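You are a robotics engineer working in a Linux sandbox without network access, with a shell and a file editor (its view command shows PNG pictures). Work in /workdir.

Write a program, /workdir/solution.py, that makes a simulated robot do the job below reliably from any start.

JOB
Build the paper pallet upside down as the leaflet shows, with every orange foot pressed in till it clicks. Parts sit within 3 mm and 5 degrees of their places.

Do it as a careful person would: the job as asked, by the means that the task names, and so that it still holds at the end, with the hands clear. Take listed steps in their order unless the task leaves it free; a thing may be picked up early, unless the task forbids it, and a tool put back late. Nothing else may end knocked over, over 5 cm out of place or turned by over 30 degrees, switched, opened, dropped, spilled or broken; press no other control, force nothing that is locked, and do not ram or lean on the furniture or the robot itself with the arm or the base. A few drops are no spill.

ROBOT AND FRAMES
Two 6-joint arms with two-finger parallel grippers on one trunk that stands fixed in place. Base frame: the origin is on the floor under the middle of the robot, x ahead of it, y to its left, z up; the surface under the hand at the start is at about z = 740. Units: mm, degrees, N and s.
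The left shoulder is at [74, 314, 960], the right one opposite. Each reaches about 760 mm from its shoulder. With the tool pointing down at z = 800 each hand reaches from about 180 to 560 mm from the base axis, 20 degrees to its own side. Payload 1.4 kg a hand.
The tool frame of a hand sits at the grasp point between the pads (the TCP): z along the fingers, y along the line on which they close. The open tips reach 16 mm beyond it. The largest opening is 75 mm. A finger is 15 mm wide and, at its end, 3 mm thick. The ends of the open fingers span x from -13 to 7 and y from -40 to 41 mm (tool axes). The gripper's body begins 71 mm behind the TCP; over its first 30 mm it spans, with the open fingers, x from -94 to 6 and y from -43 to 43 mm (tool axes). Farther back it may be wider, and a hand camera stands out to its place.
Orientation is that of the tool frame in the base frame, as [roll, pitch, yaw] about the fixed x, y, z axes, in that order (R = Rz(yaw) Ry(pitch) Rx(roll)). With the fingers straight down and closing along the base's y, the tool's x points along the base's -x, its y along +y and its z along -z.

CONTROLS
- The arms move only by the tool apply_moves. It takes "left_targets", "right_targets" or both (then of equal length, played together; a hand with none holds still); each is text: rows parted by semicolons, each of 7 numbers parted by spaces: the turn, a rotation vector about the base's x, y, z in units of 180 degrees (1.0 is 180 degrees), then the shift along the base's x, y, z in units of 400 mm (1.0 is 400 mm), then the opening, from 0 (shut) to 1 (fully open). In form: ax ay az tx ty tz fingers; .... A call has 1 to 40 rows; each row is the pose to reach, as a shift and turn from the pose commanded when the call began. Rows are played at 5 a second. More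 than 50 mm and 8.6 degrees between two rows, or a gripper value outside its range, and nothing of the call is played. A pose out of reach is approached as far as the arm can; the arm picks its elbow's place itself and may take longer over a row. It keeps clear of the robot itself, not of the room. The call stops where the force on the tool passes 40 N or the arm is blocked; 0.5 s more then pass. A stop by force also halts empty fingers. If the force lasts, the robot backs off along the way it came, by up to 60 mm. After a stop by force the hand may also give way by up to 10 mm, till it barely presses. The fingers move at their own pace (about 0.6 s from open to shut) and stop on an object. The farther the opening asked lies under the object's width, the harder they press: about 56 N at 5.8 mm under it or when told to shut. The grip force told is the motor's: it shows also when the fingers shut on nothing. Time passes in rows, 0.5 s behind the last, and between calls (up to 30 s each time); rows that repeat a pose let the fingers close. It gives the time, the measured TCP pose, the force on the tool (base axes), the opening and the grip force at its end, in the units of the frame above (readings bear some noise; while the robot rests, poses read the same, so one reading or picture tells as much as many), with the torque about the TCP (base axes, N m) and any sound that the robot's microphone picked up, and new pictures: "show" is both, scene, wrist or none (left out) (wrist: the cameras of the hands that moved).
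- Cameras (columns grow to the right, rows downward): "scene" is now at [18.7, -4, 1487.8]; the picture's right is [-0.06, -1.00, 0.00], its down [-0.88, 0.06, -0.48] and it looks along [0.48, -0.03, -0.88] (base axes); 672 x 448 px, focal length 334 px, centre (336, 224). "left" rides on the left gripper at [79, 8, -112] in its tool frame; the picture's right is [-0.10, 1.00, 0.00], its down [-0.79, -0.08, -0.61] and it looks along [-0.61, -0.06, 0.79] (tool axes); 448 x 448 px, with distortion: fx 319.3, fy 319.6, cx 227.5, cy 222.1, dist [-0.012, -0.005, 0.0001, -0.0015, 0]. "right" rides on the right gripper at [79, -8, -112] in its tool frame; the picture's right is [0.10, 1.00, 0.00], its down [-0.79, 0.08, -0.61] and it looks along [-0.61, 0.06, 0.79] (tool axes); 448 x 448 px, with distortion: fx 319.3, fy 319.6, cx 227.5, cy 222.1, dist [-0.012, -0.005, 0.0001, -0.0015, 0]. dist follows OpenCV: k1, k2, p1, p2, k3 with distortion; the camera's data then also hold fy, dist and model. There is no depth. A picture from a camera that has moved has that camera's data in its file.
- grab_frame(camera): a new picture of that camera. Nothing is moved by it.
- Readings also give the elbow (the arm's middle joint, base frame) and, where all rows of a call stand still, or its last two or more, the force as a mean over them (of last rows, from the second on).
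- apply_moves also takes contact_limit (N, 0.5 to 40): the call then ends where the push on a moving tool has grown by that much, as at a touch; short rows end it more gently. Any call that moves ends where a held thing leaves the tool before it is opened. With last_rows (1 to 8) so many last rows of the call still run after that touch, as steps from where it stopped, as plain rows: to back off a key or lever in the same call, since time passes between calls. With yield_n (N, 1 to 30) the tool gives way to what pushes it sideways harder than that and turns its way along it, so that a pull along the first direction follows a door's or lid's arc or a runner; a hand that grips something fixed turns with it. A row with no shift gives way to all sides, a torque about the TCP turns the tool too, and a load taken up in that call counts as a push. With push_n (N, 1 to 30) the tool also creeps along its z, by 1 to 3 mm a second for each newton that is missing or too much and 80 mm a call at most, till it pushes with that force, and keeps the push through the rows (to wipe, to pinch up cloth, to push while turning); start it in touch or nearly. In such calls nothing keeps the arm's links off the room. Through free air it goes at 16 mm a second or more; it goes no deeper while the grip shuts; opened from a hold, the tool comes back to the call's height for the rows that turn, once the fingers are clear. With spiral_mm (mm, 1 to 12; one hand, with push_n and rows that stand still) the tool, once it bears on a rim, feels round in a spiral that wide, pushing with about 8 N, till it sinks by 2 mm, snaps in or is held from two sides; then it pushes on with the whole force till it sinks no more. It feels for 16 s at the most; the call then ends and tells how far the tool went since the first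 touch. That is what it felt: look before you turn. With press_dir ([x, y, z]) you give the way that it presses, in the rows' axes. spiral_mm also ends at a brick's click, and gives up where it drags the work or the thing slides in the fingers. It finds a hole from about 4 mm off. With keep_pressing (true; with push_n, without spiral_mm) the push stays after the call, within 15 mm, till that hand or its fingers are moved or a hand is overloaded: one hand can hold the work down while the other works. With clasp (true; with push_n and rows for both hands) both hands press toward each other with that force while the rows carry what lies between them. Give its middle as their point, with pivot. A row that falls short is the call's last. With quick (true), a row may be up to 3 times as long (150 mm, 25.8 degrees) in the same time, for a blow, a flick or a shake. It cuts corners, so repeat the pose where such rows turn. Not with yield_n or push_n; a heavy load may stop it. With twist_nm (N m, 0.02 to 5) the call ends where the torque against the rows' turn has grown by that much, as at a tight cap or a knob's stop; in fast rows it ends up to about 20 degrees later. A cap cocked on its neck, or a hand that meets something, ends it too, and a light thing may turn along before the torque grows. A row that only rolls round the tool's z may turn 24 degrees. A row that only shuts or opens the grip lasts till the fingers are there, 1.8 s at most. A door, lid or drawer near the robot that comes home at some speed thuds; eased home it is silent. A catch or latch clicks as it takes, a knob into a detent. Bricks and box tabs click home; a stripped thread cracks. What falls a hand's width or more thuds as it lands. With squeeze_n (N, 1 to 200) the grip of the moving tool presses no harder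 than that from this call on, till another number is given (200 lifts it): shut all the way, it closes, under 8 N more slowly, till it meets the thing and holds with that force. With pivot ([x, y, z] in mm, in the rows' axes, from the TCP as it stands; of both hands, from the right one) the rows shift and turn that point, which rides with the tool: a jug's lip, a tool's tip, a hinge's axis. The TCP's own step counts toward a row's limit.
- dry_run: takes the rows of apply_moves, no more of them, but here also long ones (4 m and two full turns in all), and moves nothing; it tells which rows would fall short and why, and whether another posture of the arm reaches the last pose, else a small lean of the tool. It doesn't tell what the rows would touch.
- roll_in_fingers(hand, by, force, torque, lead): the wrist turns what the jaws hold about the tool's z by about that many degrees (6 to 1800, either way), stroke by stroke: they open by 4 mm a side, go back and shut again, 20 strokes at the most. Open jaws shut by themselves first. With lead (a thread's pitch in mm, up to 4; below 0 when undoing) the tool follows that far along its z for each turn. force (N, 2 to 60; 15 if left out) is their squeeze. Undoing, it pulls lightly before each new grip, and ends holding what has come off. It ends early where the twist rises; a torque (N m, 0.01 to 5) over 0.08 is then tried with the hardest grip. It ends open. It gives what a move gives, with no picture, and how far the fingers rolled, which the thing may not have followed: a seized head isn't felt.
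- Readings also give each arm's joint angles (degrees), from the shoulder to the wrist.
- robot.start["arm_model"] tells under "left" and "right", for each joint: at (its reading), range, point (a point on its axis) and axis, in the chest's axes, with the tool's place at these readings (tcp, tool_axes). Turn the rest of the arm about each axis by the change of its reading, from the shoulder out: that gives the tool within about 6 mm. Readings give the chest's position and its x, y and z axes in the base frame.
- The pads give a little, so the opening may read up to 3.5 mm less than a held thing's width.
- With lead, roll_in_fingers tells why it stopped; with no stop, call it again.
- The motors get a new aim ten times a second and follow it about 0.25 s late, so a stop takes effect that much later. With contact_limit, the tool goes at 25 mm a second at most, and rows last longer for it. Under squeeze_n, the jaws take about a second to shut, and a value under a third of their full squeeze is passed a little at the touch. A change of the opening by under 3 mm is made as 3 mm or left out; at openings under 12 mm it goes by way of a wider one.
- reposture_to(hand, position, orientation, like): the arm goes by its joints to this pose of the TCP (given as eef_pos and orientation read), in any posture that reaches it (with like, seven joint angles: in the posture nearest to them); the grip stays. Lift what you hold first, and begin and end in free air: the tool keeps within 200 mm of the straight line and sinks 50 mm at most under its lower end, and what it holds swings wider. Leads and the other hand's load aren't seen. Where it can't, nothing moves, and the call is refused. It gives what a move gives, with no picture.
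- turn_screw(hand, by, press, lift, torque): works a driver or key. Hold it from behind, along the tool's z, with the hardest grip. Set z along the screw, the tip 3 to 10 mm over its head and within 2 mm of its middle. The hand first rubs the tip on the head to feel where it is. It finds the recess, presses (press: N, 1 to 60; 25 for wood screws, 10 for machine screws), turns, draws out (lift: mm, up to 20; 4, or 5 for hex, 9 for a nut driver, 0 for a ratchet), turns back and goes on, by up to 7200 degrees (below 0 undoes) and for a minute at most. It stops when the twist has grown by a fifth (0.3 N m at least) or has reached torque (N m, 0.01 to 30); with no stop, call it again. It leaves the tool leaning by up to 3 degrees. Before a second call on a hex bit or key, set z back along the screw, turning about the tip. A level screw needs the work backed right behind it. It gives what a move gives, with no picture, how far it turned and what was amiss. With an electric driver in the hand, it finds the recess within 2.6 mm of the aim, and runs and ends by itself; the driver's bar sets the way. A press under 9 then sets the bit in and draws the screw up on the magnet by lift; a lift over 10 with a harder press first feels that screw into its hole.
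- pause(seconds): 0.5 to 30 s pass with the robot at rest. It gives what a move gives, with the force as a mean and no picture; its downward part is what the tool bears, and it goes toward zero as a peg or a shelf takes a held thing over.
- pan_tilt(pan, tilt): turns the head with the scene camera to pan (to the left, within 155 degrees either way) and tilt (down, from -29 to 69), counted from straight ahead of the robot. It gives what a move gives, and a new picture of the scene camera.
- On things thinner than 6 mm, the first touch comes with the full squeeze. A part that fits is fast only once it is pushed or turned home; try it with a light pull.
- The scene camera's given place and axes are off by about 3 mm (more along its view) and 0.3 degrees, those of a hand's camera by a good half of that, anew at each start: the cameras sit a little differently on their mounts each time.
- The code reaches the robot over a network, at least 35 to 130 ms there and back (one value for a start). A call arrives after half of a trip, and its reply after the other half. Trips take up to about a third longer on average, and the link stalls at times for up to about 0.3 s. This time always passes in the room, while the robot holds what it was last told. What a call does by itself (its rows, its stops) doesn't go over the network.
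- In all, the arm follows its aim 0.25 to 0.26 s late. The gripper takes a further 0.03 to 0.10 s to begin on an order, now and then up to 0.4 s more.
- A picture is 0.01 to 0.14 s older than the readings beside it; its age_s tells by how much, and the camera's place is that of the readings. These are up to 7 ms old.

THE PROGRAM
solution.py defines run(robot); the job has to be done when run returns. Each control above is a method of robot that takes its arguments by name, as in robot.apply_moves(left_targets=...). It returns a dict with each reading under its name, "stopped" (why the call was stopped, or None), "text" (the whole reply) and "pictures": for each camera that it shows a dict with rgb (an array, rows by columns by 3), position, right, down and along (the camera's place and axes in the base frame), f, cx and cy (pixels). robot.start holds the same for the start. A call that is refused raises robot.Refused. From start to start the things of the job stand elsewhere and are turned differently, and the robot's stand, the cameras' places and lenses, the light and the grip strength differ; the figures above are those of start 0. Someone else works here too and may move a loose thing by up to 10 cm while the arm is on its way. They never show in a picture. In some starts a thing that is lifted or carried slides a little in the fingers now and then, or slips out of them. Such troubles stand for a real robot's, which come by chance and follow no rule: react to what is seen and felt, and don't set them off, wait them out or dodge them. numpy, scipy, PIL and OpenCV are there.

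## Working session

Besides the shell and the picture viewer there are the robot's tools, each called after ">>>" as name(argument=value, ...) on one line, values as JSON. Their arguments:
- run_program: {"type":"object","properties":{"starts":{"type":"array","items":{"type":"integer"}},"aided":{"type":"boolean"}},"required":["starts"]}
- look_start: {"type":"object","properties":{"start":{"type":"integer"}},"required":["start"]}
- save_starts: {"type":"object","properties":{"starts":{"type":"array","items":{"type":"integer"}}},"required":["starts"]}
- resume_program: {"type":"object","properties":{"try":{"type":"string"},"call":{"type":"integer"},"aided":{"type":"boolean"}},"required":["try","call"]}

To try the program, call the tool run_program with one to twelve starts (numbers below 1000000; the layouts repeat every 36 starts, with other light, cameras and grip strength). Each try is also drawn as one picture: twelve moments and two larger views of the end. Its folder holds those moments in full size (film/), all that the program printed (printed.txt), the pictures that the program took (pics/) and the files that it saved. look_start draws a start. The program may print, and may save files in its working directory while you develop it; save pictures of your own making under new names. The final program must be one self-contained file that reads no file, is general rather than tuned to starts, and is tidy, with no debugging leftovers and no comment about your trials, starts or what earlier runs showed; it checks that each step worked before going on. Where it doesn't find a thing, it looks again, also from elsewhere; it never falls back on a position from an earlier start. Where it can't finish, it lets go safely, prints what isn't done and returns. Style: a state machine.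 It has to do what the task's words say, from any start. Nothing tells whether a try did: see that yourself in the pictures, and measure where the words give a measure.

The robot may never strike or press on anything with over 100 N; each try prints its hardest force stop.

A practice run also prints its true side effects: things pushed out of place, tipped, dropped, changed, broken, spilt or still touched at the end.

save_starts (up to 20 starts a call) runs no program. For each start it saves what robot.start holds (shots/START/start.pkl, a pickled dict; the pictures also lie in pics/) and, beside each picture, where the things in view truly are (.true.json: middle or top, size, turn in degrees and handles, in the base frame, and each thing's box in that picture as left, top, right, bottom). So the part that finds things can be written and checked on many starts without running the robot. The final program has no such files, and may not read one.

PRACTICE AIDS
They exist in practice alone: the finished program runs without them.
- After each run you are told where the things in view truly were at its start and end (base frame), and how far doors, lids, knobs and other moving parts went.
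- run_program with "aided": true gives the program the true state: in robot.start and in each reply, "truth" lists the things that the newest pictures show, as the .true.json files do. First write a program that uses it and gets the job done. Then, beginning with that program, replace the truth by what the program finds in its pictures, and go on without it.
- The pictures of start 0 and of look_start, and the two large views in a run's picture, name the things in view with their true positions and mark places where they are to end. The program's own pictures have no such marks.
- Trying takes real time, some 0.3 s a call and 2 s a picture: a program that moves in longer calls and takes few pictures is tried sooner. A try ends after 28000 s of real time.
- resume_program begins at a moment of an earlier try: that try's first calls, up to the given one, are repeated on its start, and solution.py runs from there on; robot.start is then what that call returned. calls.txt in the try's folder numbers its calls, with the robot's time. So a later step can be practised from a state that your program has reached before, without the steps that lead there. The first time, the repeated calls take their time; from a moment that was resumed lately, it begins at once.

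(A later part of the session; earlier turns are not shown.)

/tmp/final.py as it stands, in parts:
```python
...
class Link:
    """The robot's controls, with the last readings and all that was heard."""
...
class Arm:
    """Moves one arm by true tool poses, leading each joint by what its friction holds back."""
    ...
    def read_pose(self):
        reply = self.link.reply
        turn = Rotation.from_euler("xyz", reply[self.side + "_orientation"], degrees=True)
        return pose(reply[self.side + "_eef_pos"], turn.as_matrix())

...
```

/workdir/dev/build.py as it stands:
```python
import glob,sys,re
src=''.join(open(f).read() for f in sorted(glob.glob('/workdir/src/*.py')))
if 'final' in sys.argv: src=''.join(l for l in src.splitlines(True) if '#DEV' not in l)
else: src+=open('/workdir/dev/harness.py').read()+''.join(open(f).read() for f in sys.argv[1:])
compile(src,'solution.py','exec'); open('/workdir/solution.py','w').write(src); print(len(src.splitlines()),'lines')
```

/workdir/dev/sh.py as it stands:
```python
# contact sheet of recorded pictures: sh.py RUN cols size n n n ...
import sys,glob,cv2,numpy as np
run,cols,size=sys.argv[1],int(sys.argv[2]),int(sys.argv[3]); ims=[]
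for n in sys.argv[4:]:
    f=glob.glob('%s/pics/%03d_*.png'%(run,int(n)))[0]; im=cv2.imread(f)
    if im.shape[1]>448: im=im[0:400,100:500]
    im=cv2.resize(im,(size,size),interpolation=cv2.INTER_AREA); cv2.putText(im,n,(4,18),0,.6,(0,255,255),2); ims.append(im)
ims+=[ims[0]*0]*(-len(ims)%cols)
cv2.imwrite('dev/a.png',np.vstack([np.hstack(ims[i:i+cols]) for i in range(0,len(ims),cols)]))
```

View /workdir/dev/b.png

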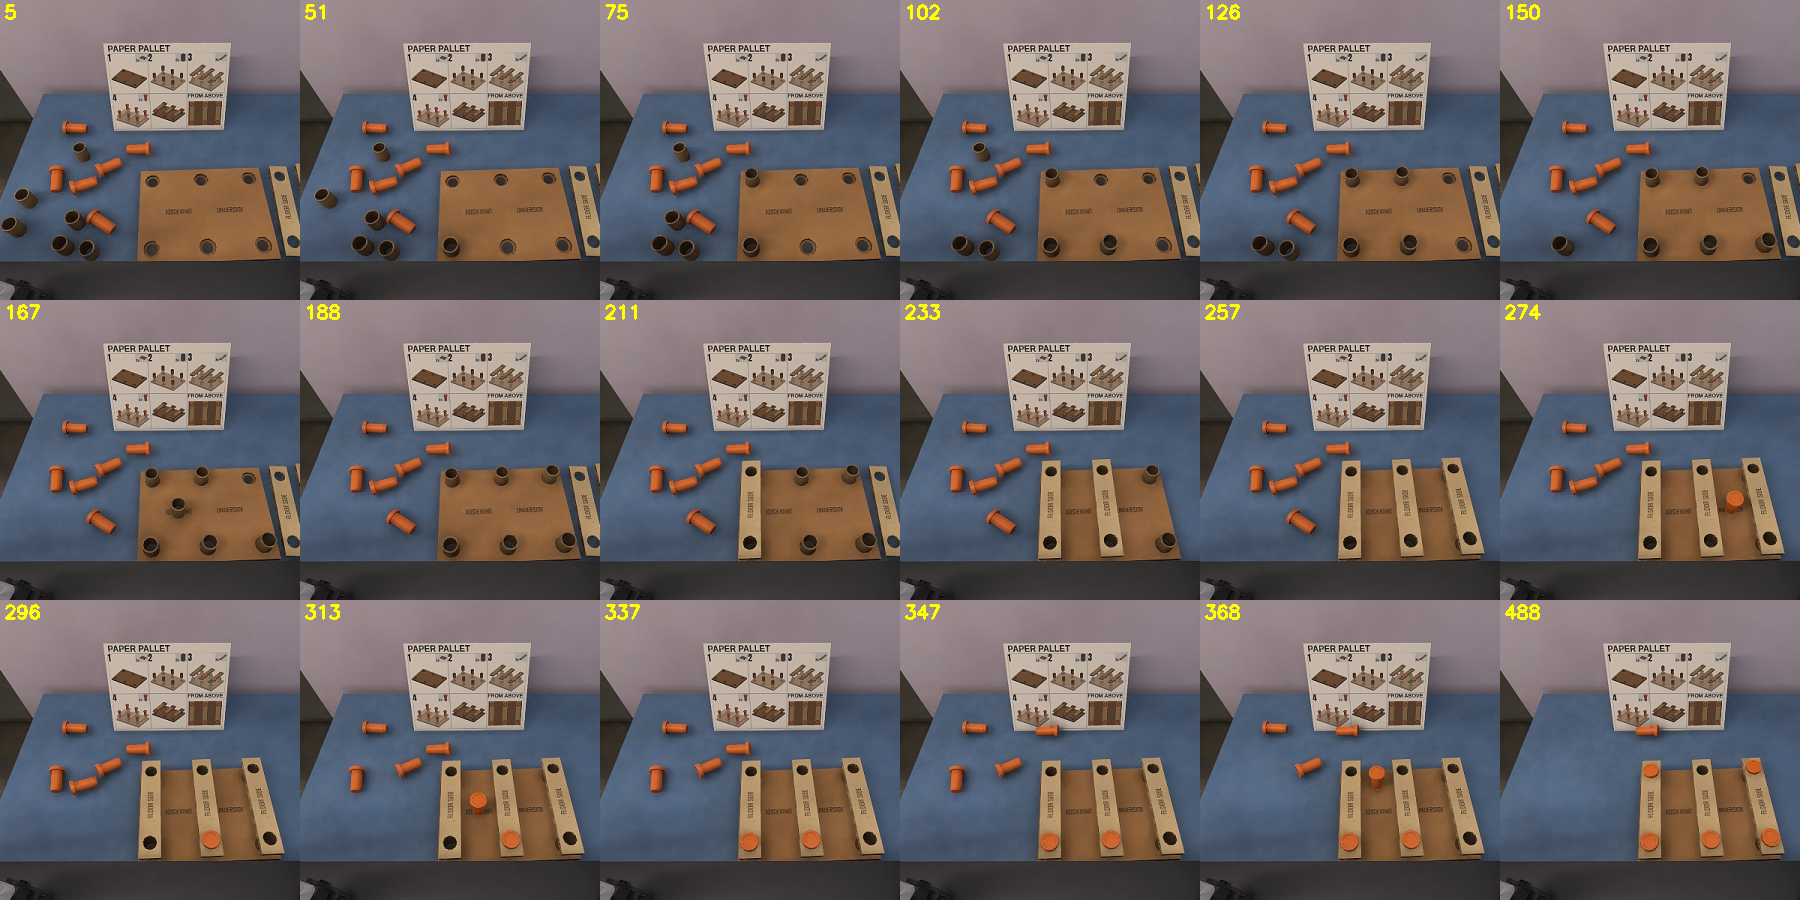

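View /workdir/dev/a.png

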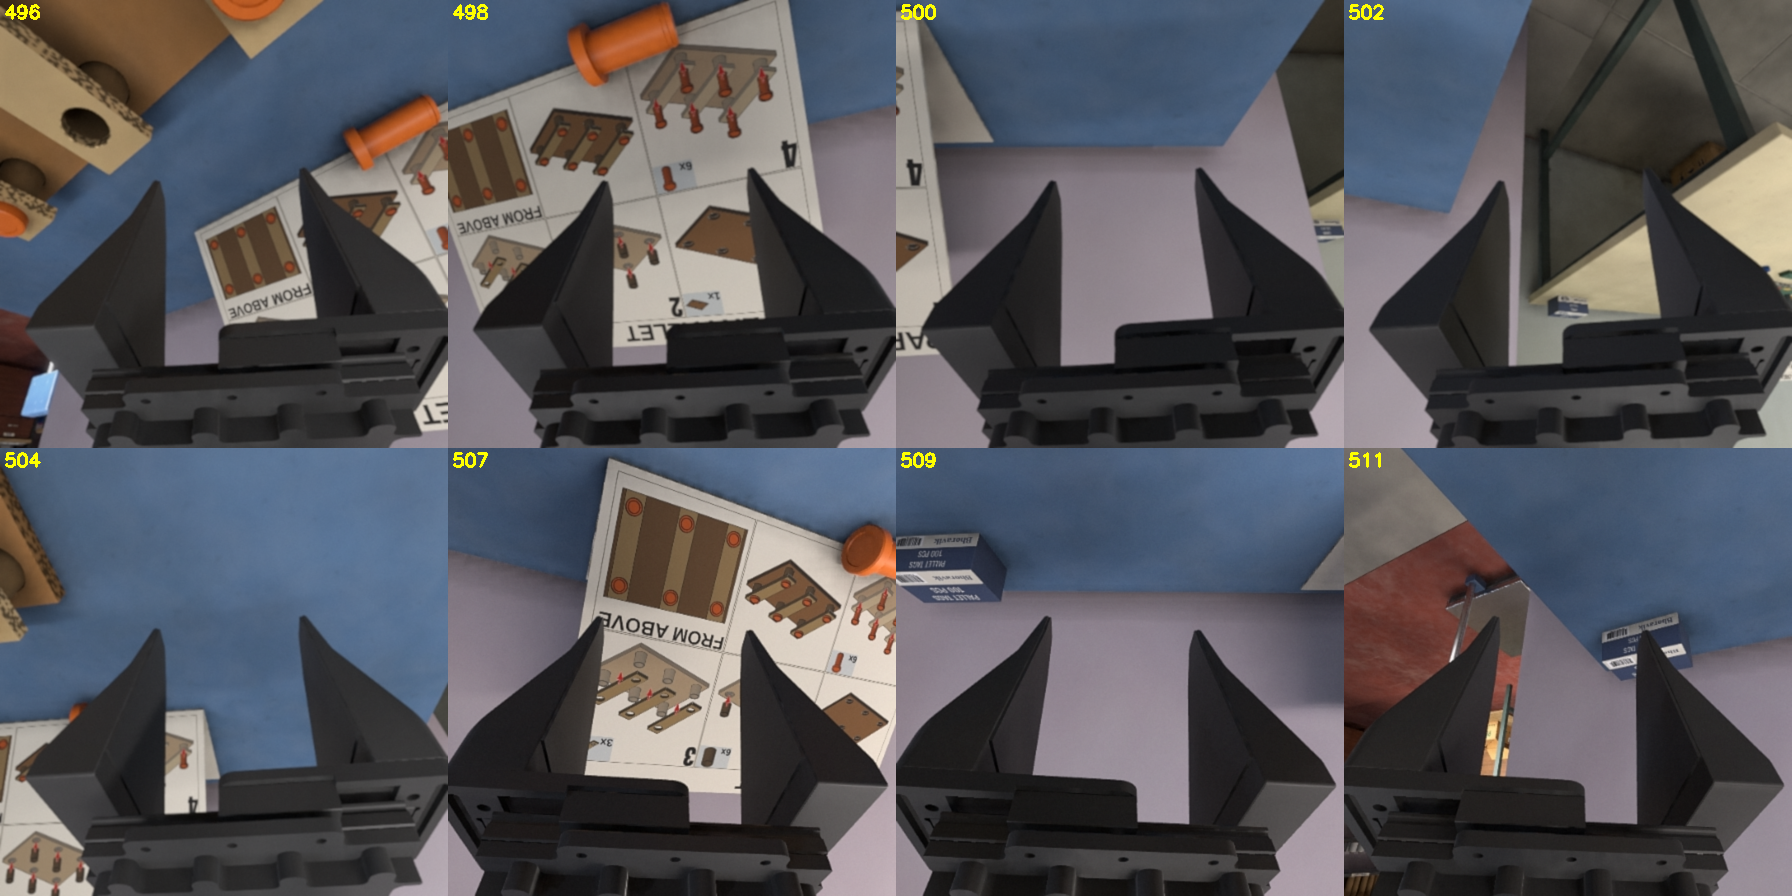

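```bash
cd /workdir && cat > dev/cr.py <<'E'
# crops of scene pictures: cr.py RUN x0 x1 y0 y1 scale nums...
import sys,glob,cv2,numpy as np
run=sys.argv[1]; x0,x1,y0,y1=map(int,sys.argv[2:6]); s=float(sys.argv[6]); ims=[]
for n in sys.argv[7:]:
    im=cv2.imread(glob.glob('%s/pics/%03d_*.png'%(run,int(n)))[0])[y0:y1,x0:x1]
    im=cv2.resize(im,None,fx=s,fy=s,interpolation=cv2.INTER_CUBIC); cv2.putText(im,n,(4,18),0,.6,(0,255,255),2); ims.append(im)
cols=min(len(ims),1800//ims[0].shape[1]); ims+=[ims[0]*0]*(-len(ims)%cols)
cv2.imwrite('dev/a.png',np.vstack([np.hstack(ims[i:i+cols]) for i in range(0,len(ims),cols)]))
E
python dev/cr.py runs/068_start414 130 350 70 250 1.35 5 338 362 372 388 409 427 451 469 485 510 523; cp dev/a.png dev/b.png;  python dev/cr.py runs/068_start415 130 350 70 250 1.35 5 310 327 353 370 394 410 434 450 476 486 497; python -c "
import cv2,numpy as np
cv2.imwrite('dev/b.png',np.vstack([cv2.imread('dev/b.png'),cv2.imread('dev/a.png')]))"; ls runs/068_start414/pics | grep png | awk -F_ '$1>360 && $1<526' | tr '\n' ' '; echo; ls runs/068_start415/pics | grep png | awk -F_ '$1>448 && $1<500' | tr '\n' ' '
```

```text
362_scene.png 364_left.png 366_left.png 372_scene.png 374_left.png 376_left.png 380_left.png 382_left.png 384_left.png 388_scene.png 390_left.png 392_left.png 396_left.png 398_left.png 400_left.png 402_left.png 407_left.png 409_scene.png 411_left.png 413_left.png 419_left.png 421_left.png 423_left.png 427_scene.png 429_left.png 431_left.png 435_left.png 437_left.png 439_left.png 441_left.png 443_left.png 448_left.png 451_scene.png 453_left.png 455_left.png 461_left.png 463_left.png 465_left.png 469_scene.png 471_left.png 473_left.png 477_left.png 479_left.png 481_left.png 485_scene.png 487_right.png 489_right.png 495_right.png 497_right.png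 499_right.png 501_right.png 503_right.png 508_right.png 510_scene.png 512_left.png 514_left.png 523_scene.png 524_scene.png 525_scene.png 
450_scene.png 452_left.png 454_left.png 460_left.png 462_left.png 464_left.png 466_left.png 468_left.png 473_left.png 476_scene.png 478_left.png 480_left.png 486_scene.png 488_left.png 490_left.png 497_scene.png 498_scene.png 499_scene.png 
```

View /workdir/dev/b.png

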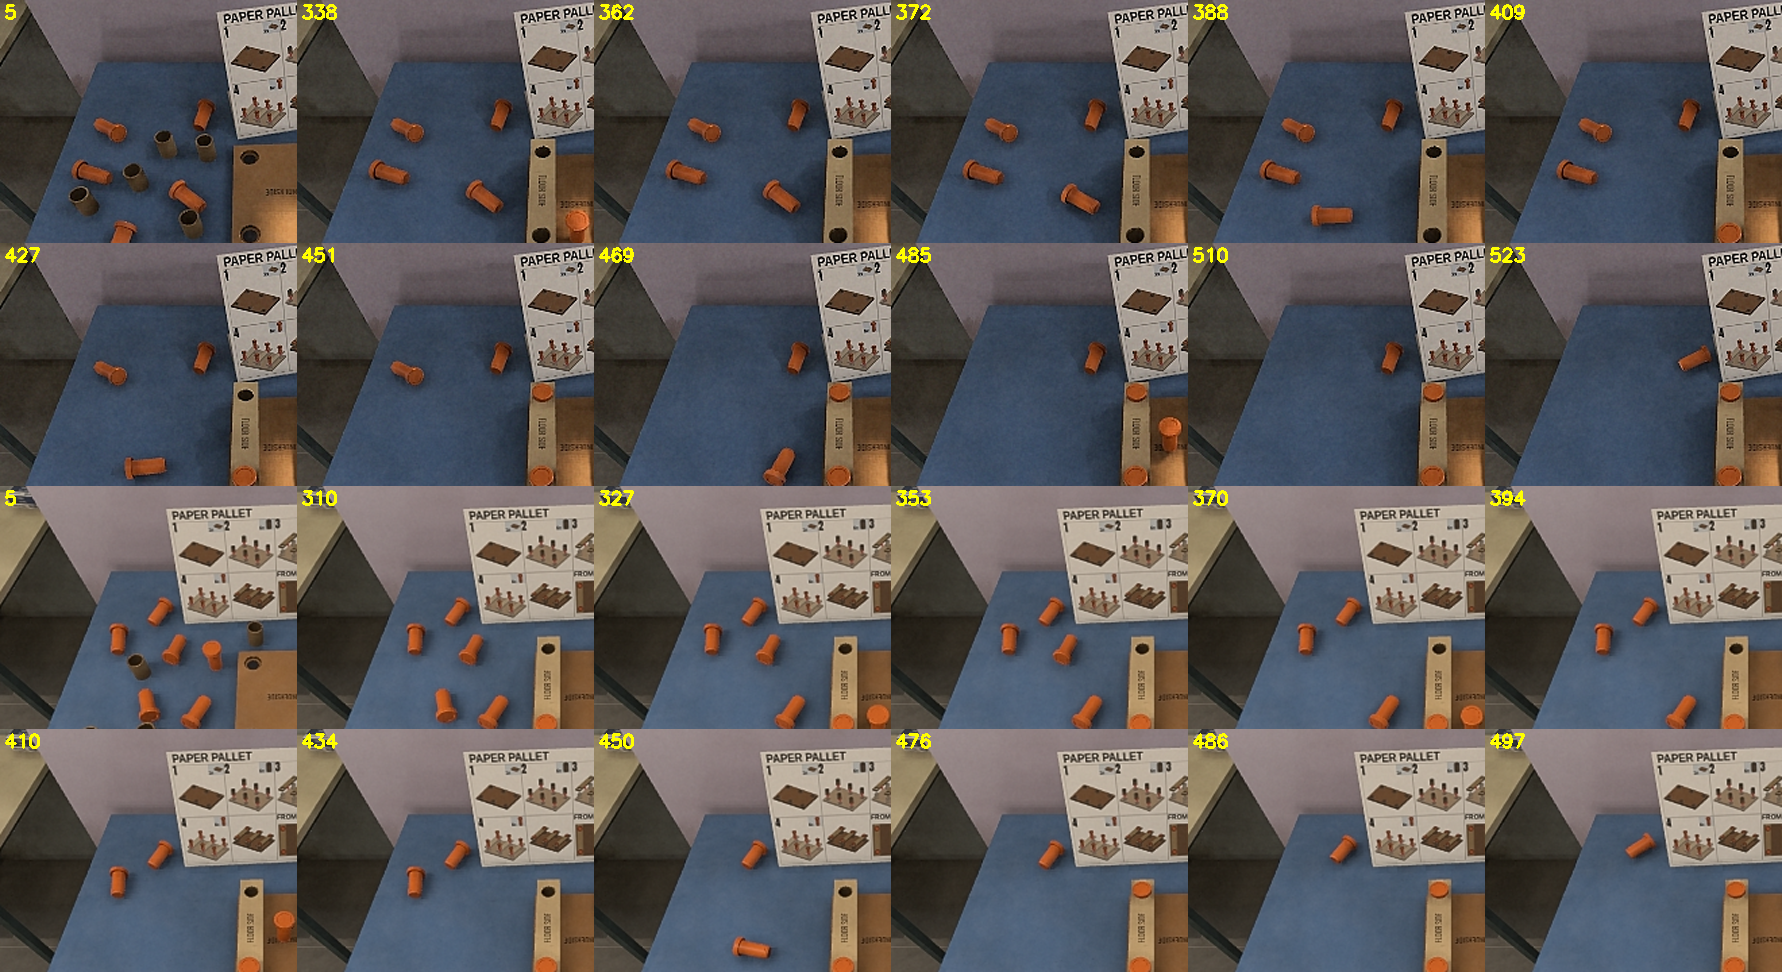

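```bash
cd /workdir && python dev/sh.py runs/068_start414 2 448 512 514; cp dev/a.png dev/b.png; python dev/sh.py runs/068_start415 4 448 478 480 488 490; python -c "
import cv2,numpy as np
b=cv2.imread('dev/b.png')
cv2.imwrite('dev/b.png',np.vstack([np.hstack([b,b*0]),cv2.imread('dev/a.png')]))"
for d in runs/*_start*; do n=${d##*start}; l=$((n%36)); if [ -f $d/log.txt ]; then grep -H -E "PLAN foot.* a-3[04] .* s1[14]|PLAN foot.* a0 l0 s0" $d/log.txt | sed "s/^runs./L$l /" | sed 's/log.txt//'; fi; done | awk '$2>"030"' | cut -c1-170 | sort -k1,1 | tail -80
```

```text
L0 065_start396/:126 PLAN foot left [730.6 284.3 761. ] -> [677.5 306.6 761. ]  a0 l0 s0 k0 1.7
L0 067_start252/:296 PLAN foot left [661.6 466.  761. ] -> [610.8 421.9 761. ]  a0 l0 s0 k0 0.9
L0 067_start252/:405 PLAN foot left [761.3 265.4 761. ] -> [729.5 286.9 761. ]  a0 l0 s0 k0 2.7
L0 067_start252/:416 PLAN foot left [728.8 290.6 761. ] -> [681.8 323.7 761. ]  a0 l0 s0 k0 2.0
L13 041_start121/:393 PLAN foot left [714.  234.9 761. ] -> [666.3 229.2 761. ]  a0 l0 s0 k0 1.2
L14 041_start122/:303 PLAN foot left [680.2 300.1 761. ] -> [613.2 295.7 761. ]  a0 l0 s0 k0 0.9
L14 041_start122/:456 PLAN foot left [761.2 376.2 761. ] -> [723.3 369.6 761. ]  a0 l0 s0 k0 2.4
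L14 041_start122/:467 PLAN foot left [727.1 370.5 761. ] -> [662.  353.5 761. ]  a0 l0 s0 k0 1.6
L14 052_start230/:279 PLAN foot left [682.3 303.1 761. ] -> [615.2 300.2 761. ]  a0 l0 s0 k0 0.9
L14 052_start230/:394 PLAN foot left [763.2 381.  761. ] -> [725.4 374.5 761. ]  a0 l0 s0 k0 2.3
L14 052_start230/:405 PLAN foot left [724.9 372.8 761. ] -> [669.4 357.6 761. ]  a0 l0 s0 k0 1.4
L14 067_start266/:365 PLAN foot left [682.9 291.7 761. ] -> [615.8 288.5 761. ]  a0 l0 s0 k0 0.9
L14 067_start266/:478 PLAN foot left [763.  369.6 761. ] -> [725.1 363.5 761. ]  a0 l0 s0 k0 2.3
L14 067_start266/:489 PLAN foot left [721.6 362.1 761. ] -> [665.6 348.7 761. ]  a0 l0 s0 k0 1.5
L15 030_start87/:460 PLAN foot left [676.7 393.8 761. ] -> [610.7 406.5 761. ]  a0 l0 s0 k0 0.8
L15 066_start231/:429 PLAN foot left [677.4 394.9 761. ] -> [611.6 408.4 761. ]  a0 l0 s0 k0 0.8
L18 030_start90/:502 PLAN foot left [775.6 208.4 761. ] -> [770.7 256.1 761. ]  a0 l0 s0 k0 5.5
L18 030_start90/:513 PLAN foot left [787.4 280.4 761. ] -> [785.5 347.5 761. ]  a0 l0 s0 k0 6.4
L18 032_start90/:2 PLAN foot left [775.6 208.4 761. ] -> [440. 436. 761.]  a-34 l-141 s14 k8 6.1
L18 066_start234/:443 PLAN foot left [777.1 199.8 761. ] -> [440. 436. 761.]  a-34 l-138 s14 k0 4.7
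L19 066_start235/:398 PLAN foot left [760.6 359.5 761. ] -> [440. 300. 761.]  a-34 l-135 s14 k-8 3.1
L19 067_start271/:412 PLAN foot left [763.  355.4 761. ] -> [440. 300. 761.]  a-34 l-135 s14 k-8 3.1
L33 038_start141/:303 PLAN foot left [696.5 421.  761. ] -> [639.  416.6 761. ]  a0 l0 s0 k0 1.1
L33 038_start141/:418 PLAN foot left [686.6 330.6 761. ] -> [619.9 338.2 761. ]  a0 l0 s0 k0 0.9
L33 038_start141/:489 PLAN foot left [675.7 208.6 761. ] -> [640.3 215.2 761. ]  a0 l0 s0 k0 1.4
L33 049_start213/:291 PLAN foot left [695.6 433.7 761. ] -> [638.3 428.4 761. ]  a0 l0 s0 k0 1.1
L33 049_start213/:394 PLAN foot left [692.2 345.5 761. ] -> [625.6 354.6 761. ]  a0 l0 s0 k0 0.9
L33 049_start213/:461 PLAN foot left [676.7 221.1 761. ] -> [641.3 227.7 761. ]  a0 l0 s0 k0 1.4
L34 041_start178/:394 PLAN foot left [738.1 417.7 761. ] -> [690.6 424.6 761. ]  a0 l0 s0 k0 1.9
L34 041_start178/:405 PLAN foot left [688.6 423.3 761. ] -> [631.3 429.2 761. ]  a0 l0 s0 k0 1.0
L34 049_start214/:358 PLAN foot left [739.6 417.3 761. ] -> [692.2 424.2 761. ]  a0 l0 s0 k0 1.9
L34 049_start214/:369 PLAN foot left [688.2 428.5 761. ] -> [631.1 436.3 761. ]  a0 l0 s0 k0 1.0
L34 067_start250/:375 PLAN foot left [737.6 413.9 761. ] -> [699.6 419.5 761. ]  a0 l0 s0 k0 2.0
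L34 067_start250/:386 PLAN foot left [697.4 419.7 761. ] -> [630.4 425.3 761. ]  a0 l0 s0 k0 1.1
L35 030_start107/:367 PLAN foot left [573.4 643.2 761. ] -> [525.5 596.1 761. ]  a0 l0 s0 k0 0.8
L35 030_start71/:387 PLAN foot left [569.1 646.3 761. ] -> [521.8 598.6 761. ]  a0 l0 s0 k0 0.8
L35 038_start179/:398 PLAN foot left [575.5 639.4 761. ] -> [527.7 592.2 761. ]  a0 l0 s0 k0 0.8
L35 049_start215/:436 PLAN foot left [576.8 647.9 761. ] -> [528.9 600.8 761. ]  a0 l0 s0 k0 0.8
L4 033_start112/:440 PLAN foot left [667.8 161.3 761. ] -> [631.9 163.1 761. ]  a0 l0 s0 k0 1.7
L4 033_start112/:507 PLAN foot left [627.  160.3 761. ] -> [440. 300. 761.]  a-30 l84 s11 k-18 3.0
L4 041_start148/:420 PLAN foot left [668.3 158.7 761. ] -> [632.3 159.9 761. ]  a0 l0 s0 k0 1.7
L4 052_start220/:463 PLAN foot left [665.1 156.5 761. ] -> [440. 300. 761.]  a-30 l96 s11 k0 3.4
L8 030_start80/:29 PLAN foot left [726.3 102.1 761. ] -> [714.3 154.7 761. ]  a0 l0 s0 k0 3.6
L8 031_start80/:235 PLAN foot left [702.3 317.7 761. ] -> [635.1 318.2 761. ]  a0 l0 s0 k0 1.2
L8 031_start80/:266 PLAN foot left [705.5 434.4 761. ] -> [658.4 386.4 761. ]  a0 l0 s0 k0 1.3
L8 031_start80/:378 PLAN foot left [723.4 184.1 761. ] -> [711.4 220.6 761. ]  a0 l0 s0 k0 2.3
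L8 033_start116/:31 PLAN foot left [733.2 100.7 761. ] -> [720.7 153.3 761. ]  a0 l0 s0 k0 3.4
L8 033_start116/:42 PLAN foot left [734.1 167.4 761. ] -> [510. 506. 761.]  a-34 l-132 s14 k0 4.6
L8 038_start116/:31 PLAN foot left [732.6 100.8 761. ] -> [720.3 153.4 761. ]  a0 l0 s0 k0 3.5
L8 038_start116/:42 PLAN foot left [728.2 163.9 761. ] -> [510. 506. 761.]  a-34 l-132 s14 k0 4.5
L8 038_start152/:29 PLAN foot left [732.7 101.5 761. ] -> [720.5 154.1 761. ]  a0 l0 s0 k0 3.5
L8 038_start152/:40 PLAN foot left [737.1 156.2 761. ] -> [510. 506. 761.]  a-34 l-132 s14 k0 4.9
L8 038_start152/:478 PLAN foot left [708.2 318.4 761. ] -> [641.  317.4 761. ]  a0 l0 s0 k0 1.1
L8 041_start116/:45 PLAN foot left [732.7 100.7 761. ] -> [720.2 153.2 761. ]  a0 l0 s0 k0 3.4
L8 041_start116/:56 PLAN foot left [735.2 148.1 761. ] -> [510. 506. 761.]  a-34 l-132 s14 k0 4.8
L8 041_start116/:671 PLAN foot left [709.4 318.4 761. ] -> [642.2 317.2 761. ]  a0 l0 s0 k0 1.1
L8 041_start152/:45 PLAN foot left [732.1 101.4 761. ] -> [720.1 154.1 761. ]  a0 l0 s0 k0 3.5
L8 041_start152/:550 PLAN foot left [708.1 318.1 761. ] -> [640.9 317.  761. ]  a0 l0 s0 k0 1.1
L8 041_start152/:56 PLAN foot left [735.9 152.2 761. ] -> [712.8 121.5 761. ]  a0 l0 s0 k0 4.1
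L8 041_start152/:67 PLAN foot left [714.3 108.5 761. ] -> [510. 506. 761.]  a-34 l-132 s14 k8 4.1
L8 041_start188/:45 PLAN foot left [732.9 102.9 761. ] -> [720.8 155.5 761. ]  a0 l0 s0 k0 3.6
L8 041_start188/:516 PLAN foot left [711.2 321.1 761. ] -> [644.  320.8 761. ]  a0 l0 s0 k0 1.1
L8 041_start188/:549 PLAN foot left [741.9 230.4 761. ] -> [709.6 182.8 761. ]  a0 l0 s0 k0 2.3
L8 041_start188/:74 PLAN foot left [737.4 163.5 761. ] -> [724.4 219.7 761. ]  a0 l0 s0 k0 3.4
L8 042_start116/:45 PLAN foot left [732.7 100.7 761. ] -> [720.2 153.3 761. ]  a0 l0 s0 k0 3.4
L8 042_start116/:72 PLAN foot left [729.3 165.  761. ] -> [710.3 215.5 761. ]  a0 l0 s0 k0 2.8
L8 049_start116/:47 PLAN foot left [732.6 100.7 761. ] -> [720.3 153.3 761. ]  a0 l0 s0 k0 3.4
L8 049_start116/:537 PLAN foot left [709.4 318.5 761. ] -> [642.2 317.2 761. ]  a0 l0 s0 k0 1.1
L8 049_start116/:618 PLAN foot left [733.3 173.  761. ] -> [724.3 210.4 761. ]  a0 l0 s0 k0 4.0
L8 050_start188/:60 PLAN foot left [733.1 102.9 761. ] -> [721.  155.5 761. ]  a0 l0 s0 k0 3.6
L8 051_start188/:47 PLAN foot left [733.5 102.7 761. ] -> [721.1 155.3 761. ]  a0 l0 s0 k0 3.5
L8 051_start188/:74 PLAN foot left [735.6 160.4 761. ] -> [720.6 216.  761. ]  a0 l0 s0 k0 2.8
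L8 052_start224/:424 PLAN foot left [712.5 317.9 761. ] -> [645.3 316.4 761. ]  a0 l0 s0 k0 1.1
L8 052_start224/:45 PLAN foot left [735.7 100.3 761. ] -> [723.2 152.8 761. ]  a0 l0 s0 k0 3.4
L8 052_start224/:56 PLAN foot left [743.5 152.6 761. ] -> [719. 123. 761.]  a0 l0 s0 k0 3.2
L8 054_start404/:45 PLAN foot left [735.   99.8 761. ] -> [722.4 152.3 761. ]  a0 l0 s0 k0 3.5
L8 054_start404/:495 PLAN foot left [711.7 317.4 761. ] -> [644.5 316.7 761. ]  a0 l0 s0 k0 1.1
L8 067_start260/:437 PLAN foot left [712.8 320.6 761. ] -> [645.6 319.2 761. ]  a0 l0 s0 k0 1.1
L8 067_start260/:45 PLAN foot left [737.  103.7 761. ] -> [724.  156.1 761. ]  a0 l0 s0 k0 3.4
L8 067_start260/:473 PLAN foot left [727.8 175.6 761. ] -> [701.4 226.8 761. ]  a0 l0 s0 k0 1.5
```

View /workdir/dev/b.png

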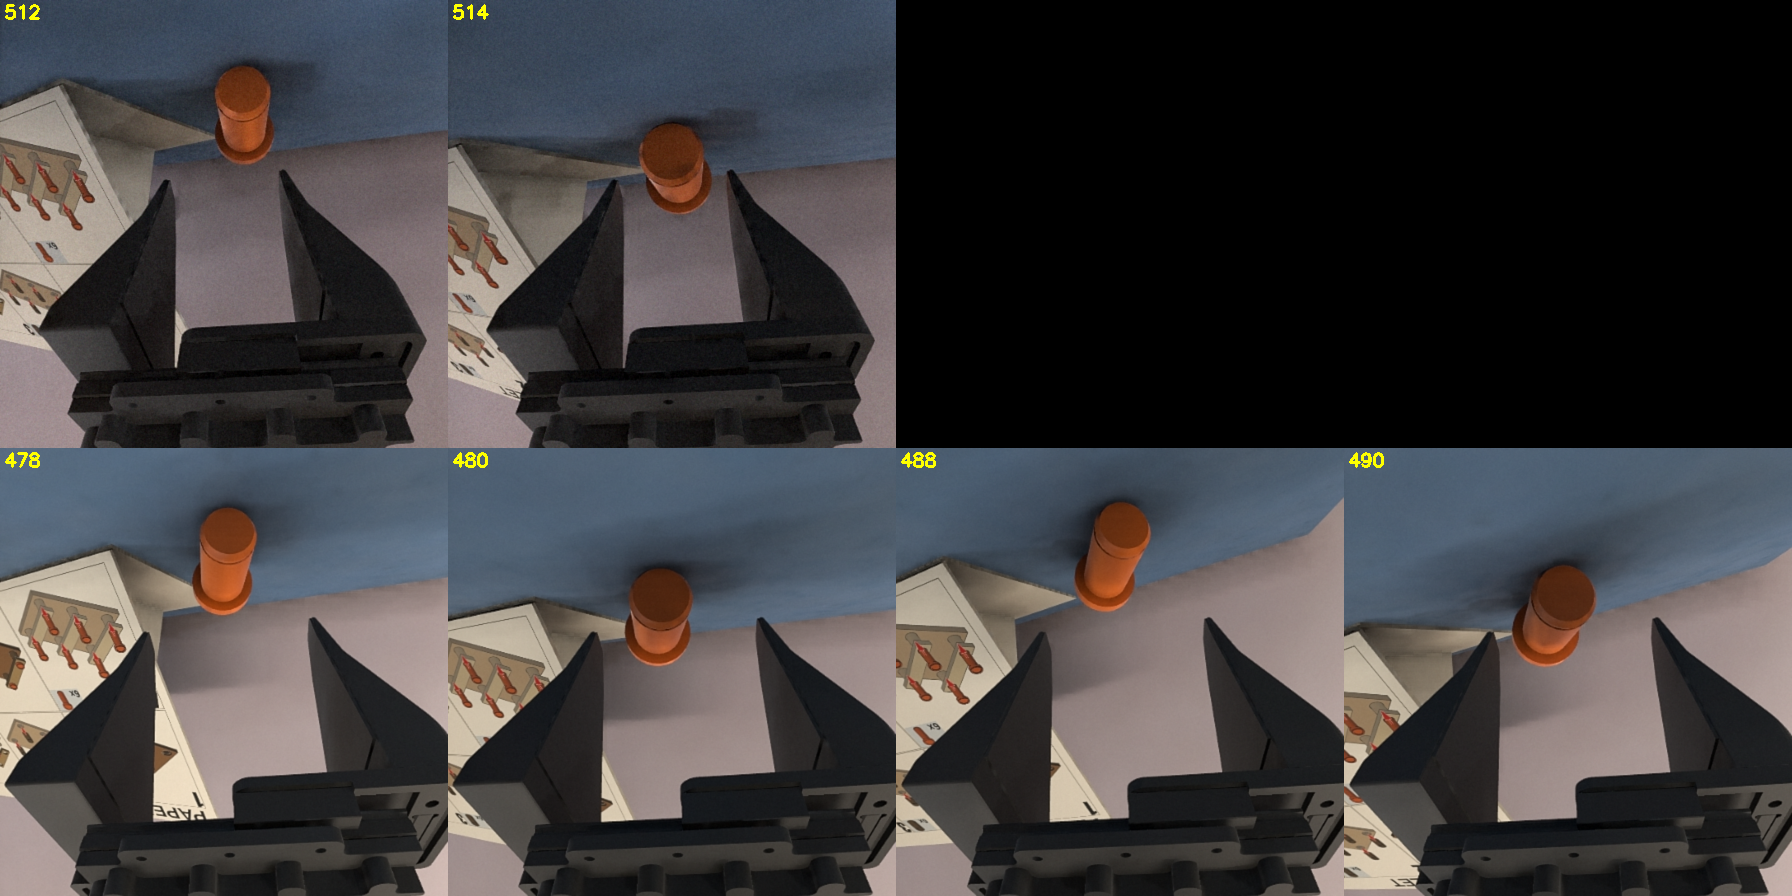

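```bash
cd /workdir && cp -r src src_068 && cp solution.py dev/final_068.py && cat dev/x6.py dev/x7.py dev/ed.py; cat > dev/pm.py <<'E'
# maps picture numbers to call numbers
import sys,glob
d=sys.argv[1]; calls=[l.split() for l in open(d+'/calls.txt')]
files=sorted([f for f in glob.glob(d+'/pics/*.png') if '/000_' not in f],key=lambda f:int(f.split('/')[-1].split('_')[0]))
F=dict(zip([int(c[0]) for c in calls if c[3] in('grab_frame','pan_tilt')],files))
for c in calls[int(sys.argv[2])-1:int(sys.argv[3])]: print(c[0],c[1],c[3][:5],F.get(int(c[0]),'').split('/')[-1],end=' | ')
print()
E
python dev/pm.py runs/068_start414 462 486; python dev/pm.py runs/068_start415 430 460; python dev/pm.py runs/068_start416 310 330
for r in 066_start234:443 066_start235:398 067_start271:412 041_start116:56 038_start152:40; do n=${r#*:}; echo $r; awk -v n=$n '$1>=n && $1<=n+12' runs/${r%:*}/log.txt | cut -c1-150 | grep -v "==\|world\|deck "; done
```

```text
def run(robot):
    print('heard', robot.start.get('heard'), 'time', robot.start.get('time'))
    for t in robot.grab_frame(camera='scene')['truth']:
        if 'foot' in t['name'] or 'runner' in t['name']: print(t['name'], t['centre'], t['tilt'])
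_discover = World.discover
def _prefilled(self, view):
    ok = _discover(self, view)
    for slot in self.slots[:9]:
        self.parts.append(Part(slot.kind, slot.at)); slot.fill(self.parts[-1])
    return ok
World.discover = _prefilled
_init = Job.__init__
def _no_pull(self, robot):
    _init(self, robot); self.pulls = 99
Job.__init__ = _no_pull
def sub(p,old,new,n=1):
    p='/workdir/'+(p if '.' in p else 'src/'+p+'.py'); s=open(p).read(); assert old in s,(p,old); open(p,'w').write(s.replace(old,new,n))
def between(p,a,b,new):
    p='/workdir/'+(p if '.' in p else 'src/'+p+'.py'); s=open(p).read(); i=s.index(a); j=s.index(b,i) if b else len(s); open(p,'w').write(s[:i]+new+s[j:])
462 883.7 apply  | 463 884.9 apply  | 464 886.5 apply  | 465 888.8 apply  | 466 888.9 grab_ 508_right.png | 467 894.2 apply  | 468 894.2 grab_ 510_scene.png | 469 901.1 apply  | 470 901.2 grab_ 512_left.png | 471 903.0 apply  | 472 903.1 grab_ 514_left.png | 473 904.9 apply  | 474 906.2 apply  | 475 907.6 apply  | 476 911.5 apply  | 477 913.3 apply  | 478 915.5 apply  | 479 917.1 apply  | 480 923.1 apply  | 481 923.1 grab_ 523_scene.png | 482 925.4 pan_t 524_scene.png | 483 925.5 grab_ 525_scene.png | 484 927.3 pan_t 526_scene.png | 485 927.4 grab_ 527_scene.png | 486 928.8 pan_t 528_scene.png | 
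430 839.8 apply  | 431 839.9 grab_ 473_left.png | 432 845.9 apply  | 433 846.0 grab_ 476_scene.png | 434 852.4 apply  | 435 852.5 grab_ 478_left.png | 436 854.3 apply  | 437 854.4 grab_ 480_left.png | 438 856.5 apply  | 439 860.3 apply  | 440 862.9 apply  | 441 864.5 apply  | 442 870.2 apply  | 443 870.3 grab_ 486_scene.png | 444 876.9 apply  | 445 877.0 grab_ 488_left.png | 446 878.9 apply  | 447 879.0 grab_ 490_left.png | 448 880.8 apply  | 449 885.8 apply  | 450 888.1 apply  | 451 890.3 apply  | 452 891.9 apply  | 453 897.3 apply  | 454 897.5 grab_ 497_scene.png | 455 899.6 pan_t 498_scene.png | 456 899.8 grab_ 499_scene.png | 457 901.6 pan_t 500_scene.png | 458 901.8 grab_ 501_scene.png | 459 903.2 pan_t 502_scene.png | 460 903.3 grab_ 503_scene.png | 
310 627.3 apply  | 311 627.4 grab_ 349_left.png | 312 629.3 apply  | 313 629.4 grab_ 351_left.png | 314 631.5 apply  | 315 634.5 apply  | 316 636.5 apply  | 317 636.6 grab_ 355_left.png | 318 643.7 apply  | 319 643.8 grab_ 357_left.png | 320 645.1 pause  | 321 645.2 grab_ 359_left.png | 322 648.4 apply  | 323 648.5 grab_ 361_left.png | 324 649.9 pause  | 325 650.0 grab_ 363_left.png | 326 652.6 apply  | 327 654.6 apply  | 328 660.6 apply  | 329 660.7 grab_ 368_scene.png | 330 667.8 apply  | 
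066_start234:443
443 PLAN foot left [777.1 199.8 761. ] -> [440. 436. 761.]  a-34 l-138 s14 k0 4.7
445    look f62/62 [-0.1 -0.6 -0.  -0.   0.  -0.1]
445    found [-0.   1.   0.  -0.   0.  -0.3] gap 5.0
447    look f48/50 [ 0.3  0.6  0.3 -0.  -0.1  0.1]
448    approach [ 1.4 -0.2  2.3]
449    gripped 32.1
451       fit 0.92 [24.] [ 0.1 -0.4 -1.  -0.  -0.2 -0.2]
451    look  [ 0.  0.  0. -0.  0. -0.]
453       fit 0.95 [22.] [-0.6  0.3  0.2  0.8 -0.1 -0. ]
453    look  [ 0. -0.  0.  0. -0. -0.]
453    room 6.1 0.0
455       fit 0.95 [22.] [ 0.3  0.  -0.2  0.4 -0.1 -0.1]
455    look  [0. 0. 0. 0. 0. 0.]
455    down [ 1.5 -0.6 -2.5  0.1 -0.8 -0.2] -2.7
066_start235:398
398 PLAN foot left [760.6 359.5 761. ] -> [440. 300. 761.]  a-34 l-135 s14 k-8 3.1
400    look f60/61 [-0.3 -0.9 -1.  -0.1  0.1 -0.1]
400    found [ 0.   1.5  0.   0.  -0.  -0.1] gap 10.2
402    look f49/55 [ 0.1  1.2  0.5  0.  -0.1  0.1]
403    approach [ 0.1 -2.5  1.2]
404    gripped 33.0
406       fit 0.95 [20.] [-0.5 -1.5  0.1 -0.1 -0.2 -0.1]
406    look  [-0.  0.  0.  0. -0. -0.]
408       fit 0.94 [16.] [ 0.5  0.4  0.4 -0.2 -0.1  0.1]
408    look d57/60 c11/12 [ 0.  -0.1  0.1  0.1 -0.  -0. ]
408    room 9.3 0.0
410       fit 0.8 [10.] [ 0.5  0.2 -0.3  0.2  0.1  0.2]
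410       fit 0.67 [12.] [ 0.3  0.2 -0.3 -0.   0.3  1. ]
410    look d36/50 f18/19 c16/16 [-0.3 -2.6 -0.4 -0.  -0.  -0.1]
410    down [ 1.7 -1.7 -1.2  0.  -0.3  0.1] -1.3
067_start271:412
412 PLAN foot left [763.  355.4 761. ] -> [440. 300. 761.]  a-34 l-135 s14 k-8 3.1
414    look f62/64 [-0.7 -0.8 -1.9 -0.1  0.2 -0.1]
414    found [ 0.1  1.1  0.   0.   0.  -0.2] gap 10.2
416    look f50/53 [ 0.3  1.3  0.9  0.  -0.1  0.1]
417    approach [-1.7  0.9 -2.6]
419    again [ 0.5  0.  -1.4]
420    gripped 33.1
422       fit 0.91 [22.] [ 0.2  0.2  0.5 -0.1 -0.3  0.2]
422    look  [ 0.  0.  0. -0. -0.  0.]
424       fit 0.94 [16.] [-0.3 -0.2  0.8 -0.2 -0.1  0. ]
424    look d57/59 c9/9 [ 0.2  0.3  0.4  0.  -0.   0.1]
424    room 11.6 0.0
041_start116:56
56 lost foot [732.8  99.3 761. ] [74.] [0.]
56 found foot [735.2 148.1 761. ] [ 1.  -0.2  0.1] 0.81
56 PLAN foot left [735.2 148.1 761. ] -> [510. 506. 761.]  a-34 l-132 s14 k0 4.8
58    look d34/38 f16/16 c50/51 f61/63 [ 0.5 -3.1  0.9 -0.1 -0.3 -0.2]
58    found [-0.1 -0.6  0.  -0.   0.  -0.9] gap 0.5
60    look d27/33 f8/9 c47/48 f46/54 [-0.4  1.2 -1.4 -0.1  0.1  0.1]
61    approach [-1.2  0.7 -2. ]
62    gripped 32.5
64       fit 0.93 [29.] [-0.5  0.2 -0.8  0.1  0.1 -0.5]
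64    look d0/1 c48/54 [ 0.4 -0.2  0.1  0.  -0.1  0. ]
66       fit 0.96 [28.] [-0.  -0.   1.1 -0.1 -0.2 -0.3]
66    look d5/11 f13/17 f22/22 f19/24 c25/25 [-0.4  2.8 -2.4 -0.2  0.1  0.2]
66    room 13.1 0.0
68       fit 1.0 [19.] [-0.1  0.1 -0.3  0.2  0.2 -0.4]
68    look f16/19 f6/10 c24/25 [ 0.4 -1.4 -0.4 -0.3 -0.2  0. ]
68    down [ 1.9 -0.5  0.   0.1 -0.2 -0.4] 0.1
038_start152:40
40 lost foot [732.6  99.9 761. ] [74.] [0.]
40 found foot [737.1 156.2 761. ] [ 1.  -0.2  0.1] 0.81
40 PLAN foot left [737.1 156.2 761. ] -> [510. 506. 761.]  a-34 l-132 s14 k0 4.9
42    look d32/36 f16/17 c51/53 f61/63 [-0.6 -2.5  0.5  0.  -0.2 -0.2]
42    found [ 0.1 -0.1  0.  -0.  -0.   0.3] gap 3.6
44    look d27/32 f15/15 c39/40 f45/54 [-0.1  2.5 -1.1 -0.1 -0.   0.2]
45    approach [-0.7  0.8  0.2]
46    gripped 32.1
48       fit 1.0 [27.] [-0.7  0.7 -1.6  0.   0.3  0.3]
48    look d1/1 c48/56 [ 0.6 -0.1  0.9  0.  -0.2  0. ]
50       fit 0.9 [29.] [-0.1 -0.1  0.1  0.2  0.2 -0.2]
50    look d8/10 f19/20 f12/17 f21/23 c25/25 [-0.4  0.5 -2.5 -0.8  0.1  0.2]
50    room 15.0 0.0
52       fit 1.0 [18.] [-0.2 -0.   0.4 -0.1 -0.1  0. ]
52    look f5/5 f18/21 f6/7 c24/26 [ 0.6 -0.8  0.2  0.1 -0.2  0. ]
52    down [ 0.7  0.1 -0.6 -0.  -0.5  0.1] -0.4
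```

```bash
cd /workdir && cat > dev/x8.py <<'E'
def run(robot):
    link=Link(robot); arm=Arm(link,'left')
    print('q',arm.q,'read',arm.read_pose()[:3,3],arm.read_pose()[:3,2],'force',arm.force,'w',arm.width)
    def show():
        for t in robot.grab_frame(camera='left')['truth']:
            if 'foot' in t['name']: print(t['name'], t['centre'], t['yaw'], t['tilt'])
    show()
    r=robot.apply_moves(left_targets=';'.join(['0 0 0 0 0 0 0']*6),squeeze_n=25); print(r['left_width'],r['left_force'],r['left_eef_pos'])
    show()
E
python dev/build.py dev/x8.py
```

```text
2682 lines
```

>>> resume_program(try="068_start414", call=475, aided=true)

```text
start 414: the program ran to its end; ended at 910 s after 3 calls; force stops 0; side effects: none; picture: runs/069_start414/film.png
truly, at the start (base frame, mm): pallet deck middle [526.0, -91.0, 750.0], turned -87.0 degrees; pallet core middle [345.0, 199.0, 770.0], turned -169.0 degrees; pallet core middle [555.0, 341.0, 770.0], turned -84.0 degrees; pallet core middle [488.0, 447.0, 770.0], turned 178.0 degrees; pallet core middle [661.0, 286.0, 770.0], turned -73.0 degrees; pallet core middle [428.0, 193.0, 770.0], turned 85.0 degrees; pallet core middle [648.0, 183.0, 770.0], turned -93.0 degrees; pallet runner middle [540.0, -351.0, 748.0], turned -92.0 degrees; pallet runner middle [525.0, -431.0, 748.0], turned -90.0 degrees; pallet runner middle [531.0, -558.0, 748.0], turned 71.0 degrees; pallet foot middle [575.0, 452.0, 761.0], turned 175.0 degrees; pallet foot middle [353.0, 430.0, 761.0], turned -26.0 degrees; pallet foot middle [389.0, 346.0, 761.0], turned 99.0 degrees; pallet foot middle [725.0, 451.0, 761.0], turned 128.0 degrees; pallet foot middle [772.0, 206.0, 761.0], turned 96.0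 degrees; pallet foot middle [504.0, 211.0, 761.0], turned 146.0 degrees
truly, at the end (base frame, mm): pallet deck middle [490.0, -86.0, 750.0], turned -88.0 degrees; pallet core middle [385.0, -250.0, 780.0], turned -170.0 degrees; pallet core middle [600.0, -82.0, 780.0], turned -107.0 degrees; pallet runner middle [495.0, -246.0, 812.0], turned -88.0 degrees; pallet runner middle [490.0, -85.0, 812.0], turned -88.0 degrees; pallet runner middle [484.0, 73.0, 812.0], turned 92.0 degrees; pallet foot middle [595.0, 77.0, 793.0], turned 123.0 degrees; pallet foot middle [380.0, -89.0, 793.0], turned 121.0 degrees; pallet foot middle [385.0, -251.0, 791.0], turned 26.0 degrees; pallet foot middle [605.0, -242.0, 793.0], turned 9.0 degrees; pallet foot middle [788.0, 199.0, 761.0], turned 70.0 degrees; pallet foot middle [374.0, 69.0, 791.0], turned 60.0 degrees; pallet leaflet middle [843.0, -76.0, 873.0], turned -78.0 degrees
q [ 6.1 77.2 45.6  6.6 85.5 -5.4] read [728.6 219.8 749.3] [ 0.8 -0.2 -0.6] force [-9.3  1.6  1.5] w 49.6
pallet foot [595.0, 77.0, 793.0] 123.0 0
pallet foot [380.0, -89.0, 793.0] 121.0 0
pallet foot [385.0, -251.0, 791.0] 26.0 0
pallet foot [605.0, -242.0, 793.0] 9.0 0
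pallet foot [772.0, 206.0, 761.0] 96.0 84
pallet foot [374.0, 69.0, 791.0] 60.0 0
0.0 [-2.2, -0.5, 0.4] [728.9, 219.6, 751.5]
pallet foot [595.0, 77.0, 793.0] 123.0 0
pallet foot [380.0, -89.0, 793.0] 121.0 0
pallet foot [385.0, -251.0, 791.0] 26.0 0
pallet foot [605.0, -242.0, 793.0] 9.0 0
pallet foot [788.0, 199.0, 761.0] 70.0 84
pallet foot [374.0, 69.0, 791.0] 60.0 0
```

>>> resume_program(try="068_start415", call=448, aided=true)

```text
start 415: the program ran to its end; ended at 886 s after 3 calls; force stops 0; side effects: none; picture: runs/070_start415/film.png
truly, at the start (base frame, mm): pallet deck middle [473.0, -93.0, 750.0], turned -88.0 degrees; pallet core middle [555.0, 369.0, 770.0], turned 76.0 degrees; pallet core middle [355.0, 301.0, 770.0], turned 178.0 degrees; pallet core middle [275.0, 352.0, 770.0], turned 118.0 degrees; pallet core middle [345.0, 426.0, 770.0], turned 82.0 degrees; pallet core middle [671.0, 66.0, 770.0], turned -179.0 degrees; pallet core middle [332.0, 185.0, 770.0], turned 101.0 degrees; pallet runner middle [441.0, -347.0, 748.0], turned -90.0 degrees; pallet runner middle [542.0, -434.0, 748.0], turned -88.0 degrees; pallet runner middle [550.0, -527.0, 748.0], turned -93.0 degrees; pallet foot middle [427.0, 200.0, 761.0], turned -21.0 degrees; pallet foot middle [626.0, 286.0, 761.0], turned 61.0 degrees; pallet foot middle [655.0, 453.0, 761.0], turned -172.0 degrees; pallet foot middle [579.0, 172.0, 781.0], turned -107.0 degrees; pallet foot middle [762.0, 357.0, 761.0], turned 155.0 degrees; pallet foot middle [446.0, 327.0, 761.0], turned -54.0 degrees
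truly, at the end (base frame, mm): pallet deck middle [472.0, -93.0, 750.0], turned -88.0 degrees; pallet core middle [583.0, -89.0, 780.0], turned 164.0 degrees; pallet runner middle [468.0, 67.0, 812.0], turned -88.0 degrees; pallet runner middle [473.0, -93.0, 812.0], turned -88.0 degrees; pallet runner middle [476.0, -253.0, 812.0], turned -88.0 degrees; pallet foot middle [587.0, -249.0, 793.0], turned 5.0 degrees; pallet foot middle [363.0, -97.0, 791.0], turned -179.0 degrees; pallet foot middle [577.0, 70.0, 793.0], turned 146.0 degrees; pallet foot middle [359.0, 65.0, 791.0], turned -131.0 degrees; pallet foot middle [793.0, 376.0, 761.0], turned 31.0 degrees; pallet foot middle [367.0, -256.0, 791.0], turned 114.0 degrees; pallet leaflet middle [845.0, 78.0, 873.0], turned -86.0 degrees
q [ -9.3  76.5  45.9   2.8  79.9 -21.2] read [741.4 397.7 768.5] [ 0.8 -0.  -0.6] force [-9.7 -0.7  1.9] w 71.8
pallet foot [587.0, -249.0, 793.0] 5.0 0
pallet foot [363.0, -97.0, 791.0] -179.0 0
pallet foot [577.0, 70.0, 793.0] 146.0 0
pallet foot [359.0, 65.0, 791.0] -131.0 0
pallet foot [785.0, 375.0, 761.0] 63.0 84
pallet foot [367.0, -256.0, 791.0] 114.0 0
0.0 [-8.3, -1.3, 2.3] [741.3, 397.4, 767.5]
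pallet foot [587.0, -249.0, 793.0] 5.0 0
pallet foot [363.0, -97.0, 791.0] -179.0 0
pallet foot [577.0, 70.0, 793.0] 146.0 0
pallet foot [359.0, 65.0, 791.0] -131.0 0
pallet foot [793.0, 376.0, 761.0] 31.0 84
pallet foot [367.0, -256.0, 791.0] 114.0 0
```

```bash
cd /workdir && ls runs/069_start414/pics runs/070_start415/pics; python - <<'E'
import cv2,glob,numpy as np
ims=[cv2.imread(f) for r in ('069_start414','070_start415') for f in sorted(glob.glob('runs/%s/pics/*left.png'%r))[-2:]]
cv2.imwrite('dev/a.png',np.hstack([(255*(i/255)**.7).astype(np.uint8) for i in ims]))
E
```

```text
runs/069_start414/pics:
529_left.json
529_left.png
531_left.json
531_left.png

runs/070_start415/pics:
499_left.json
499_left.png
501_left.json
501_left.png
```

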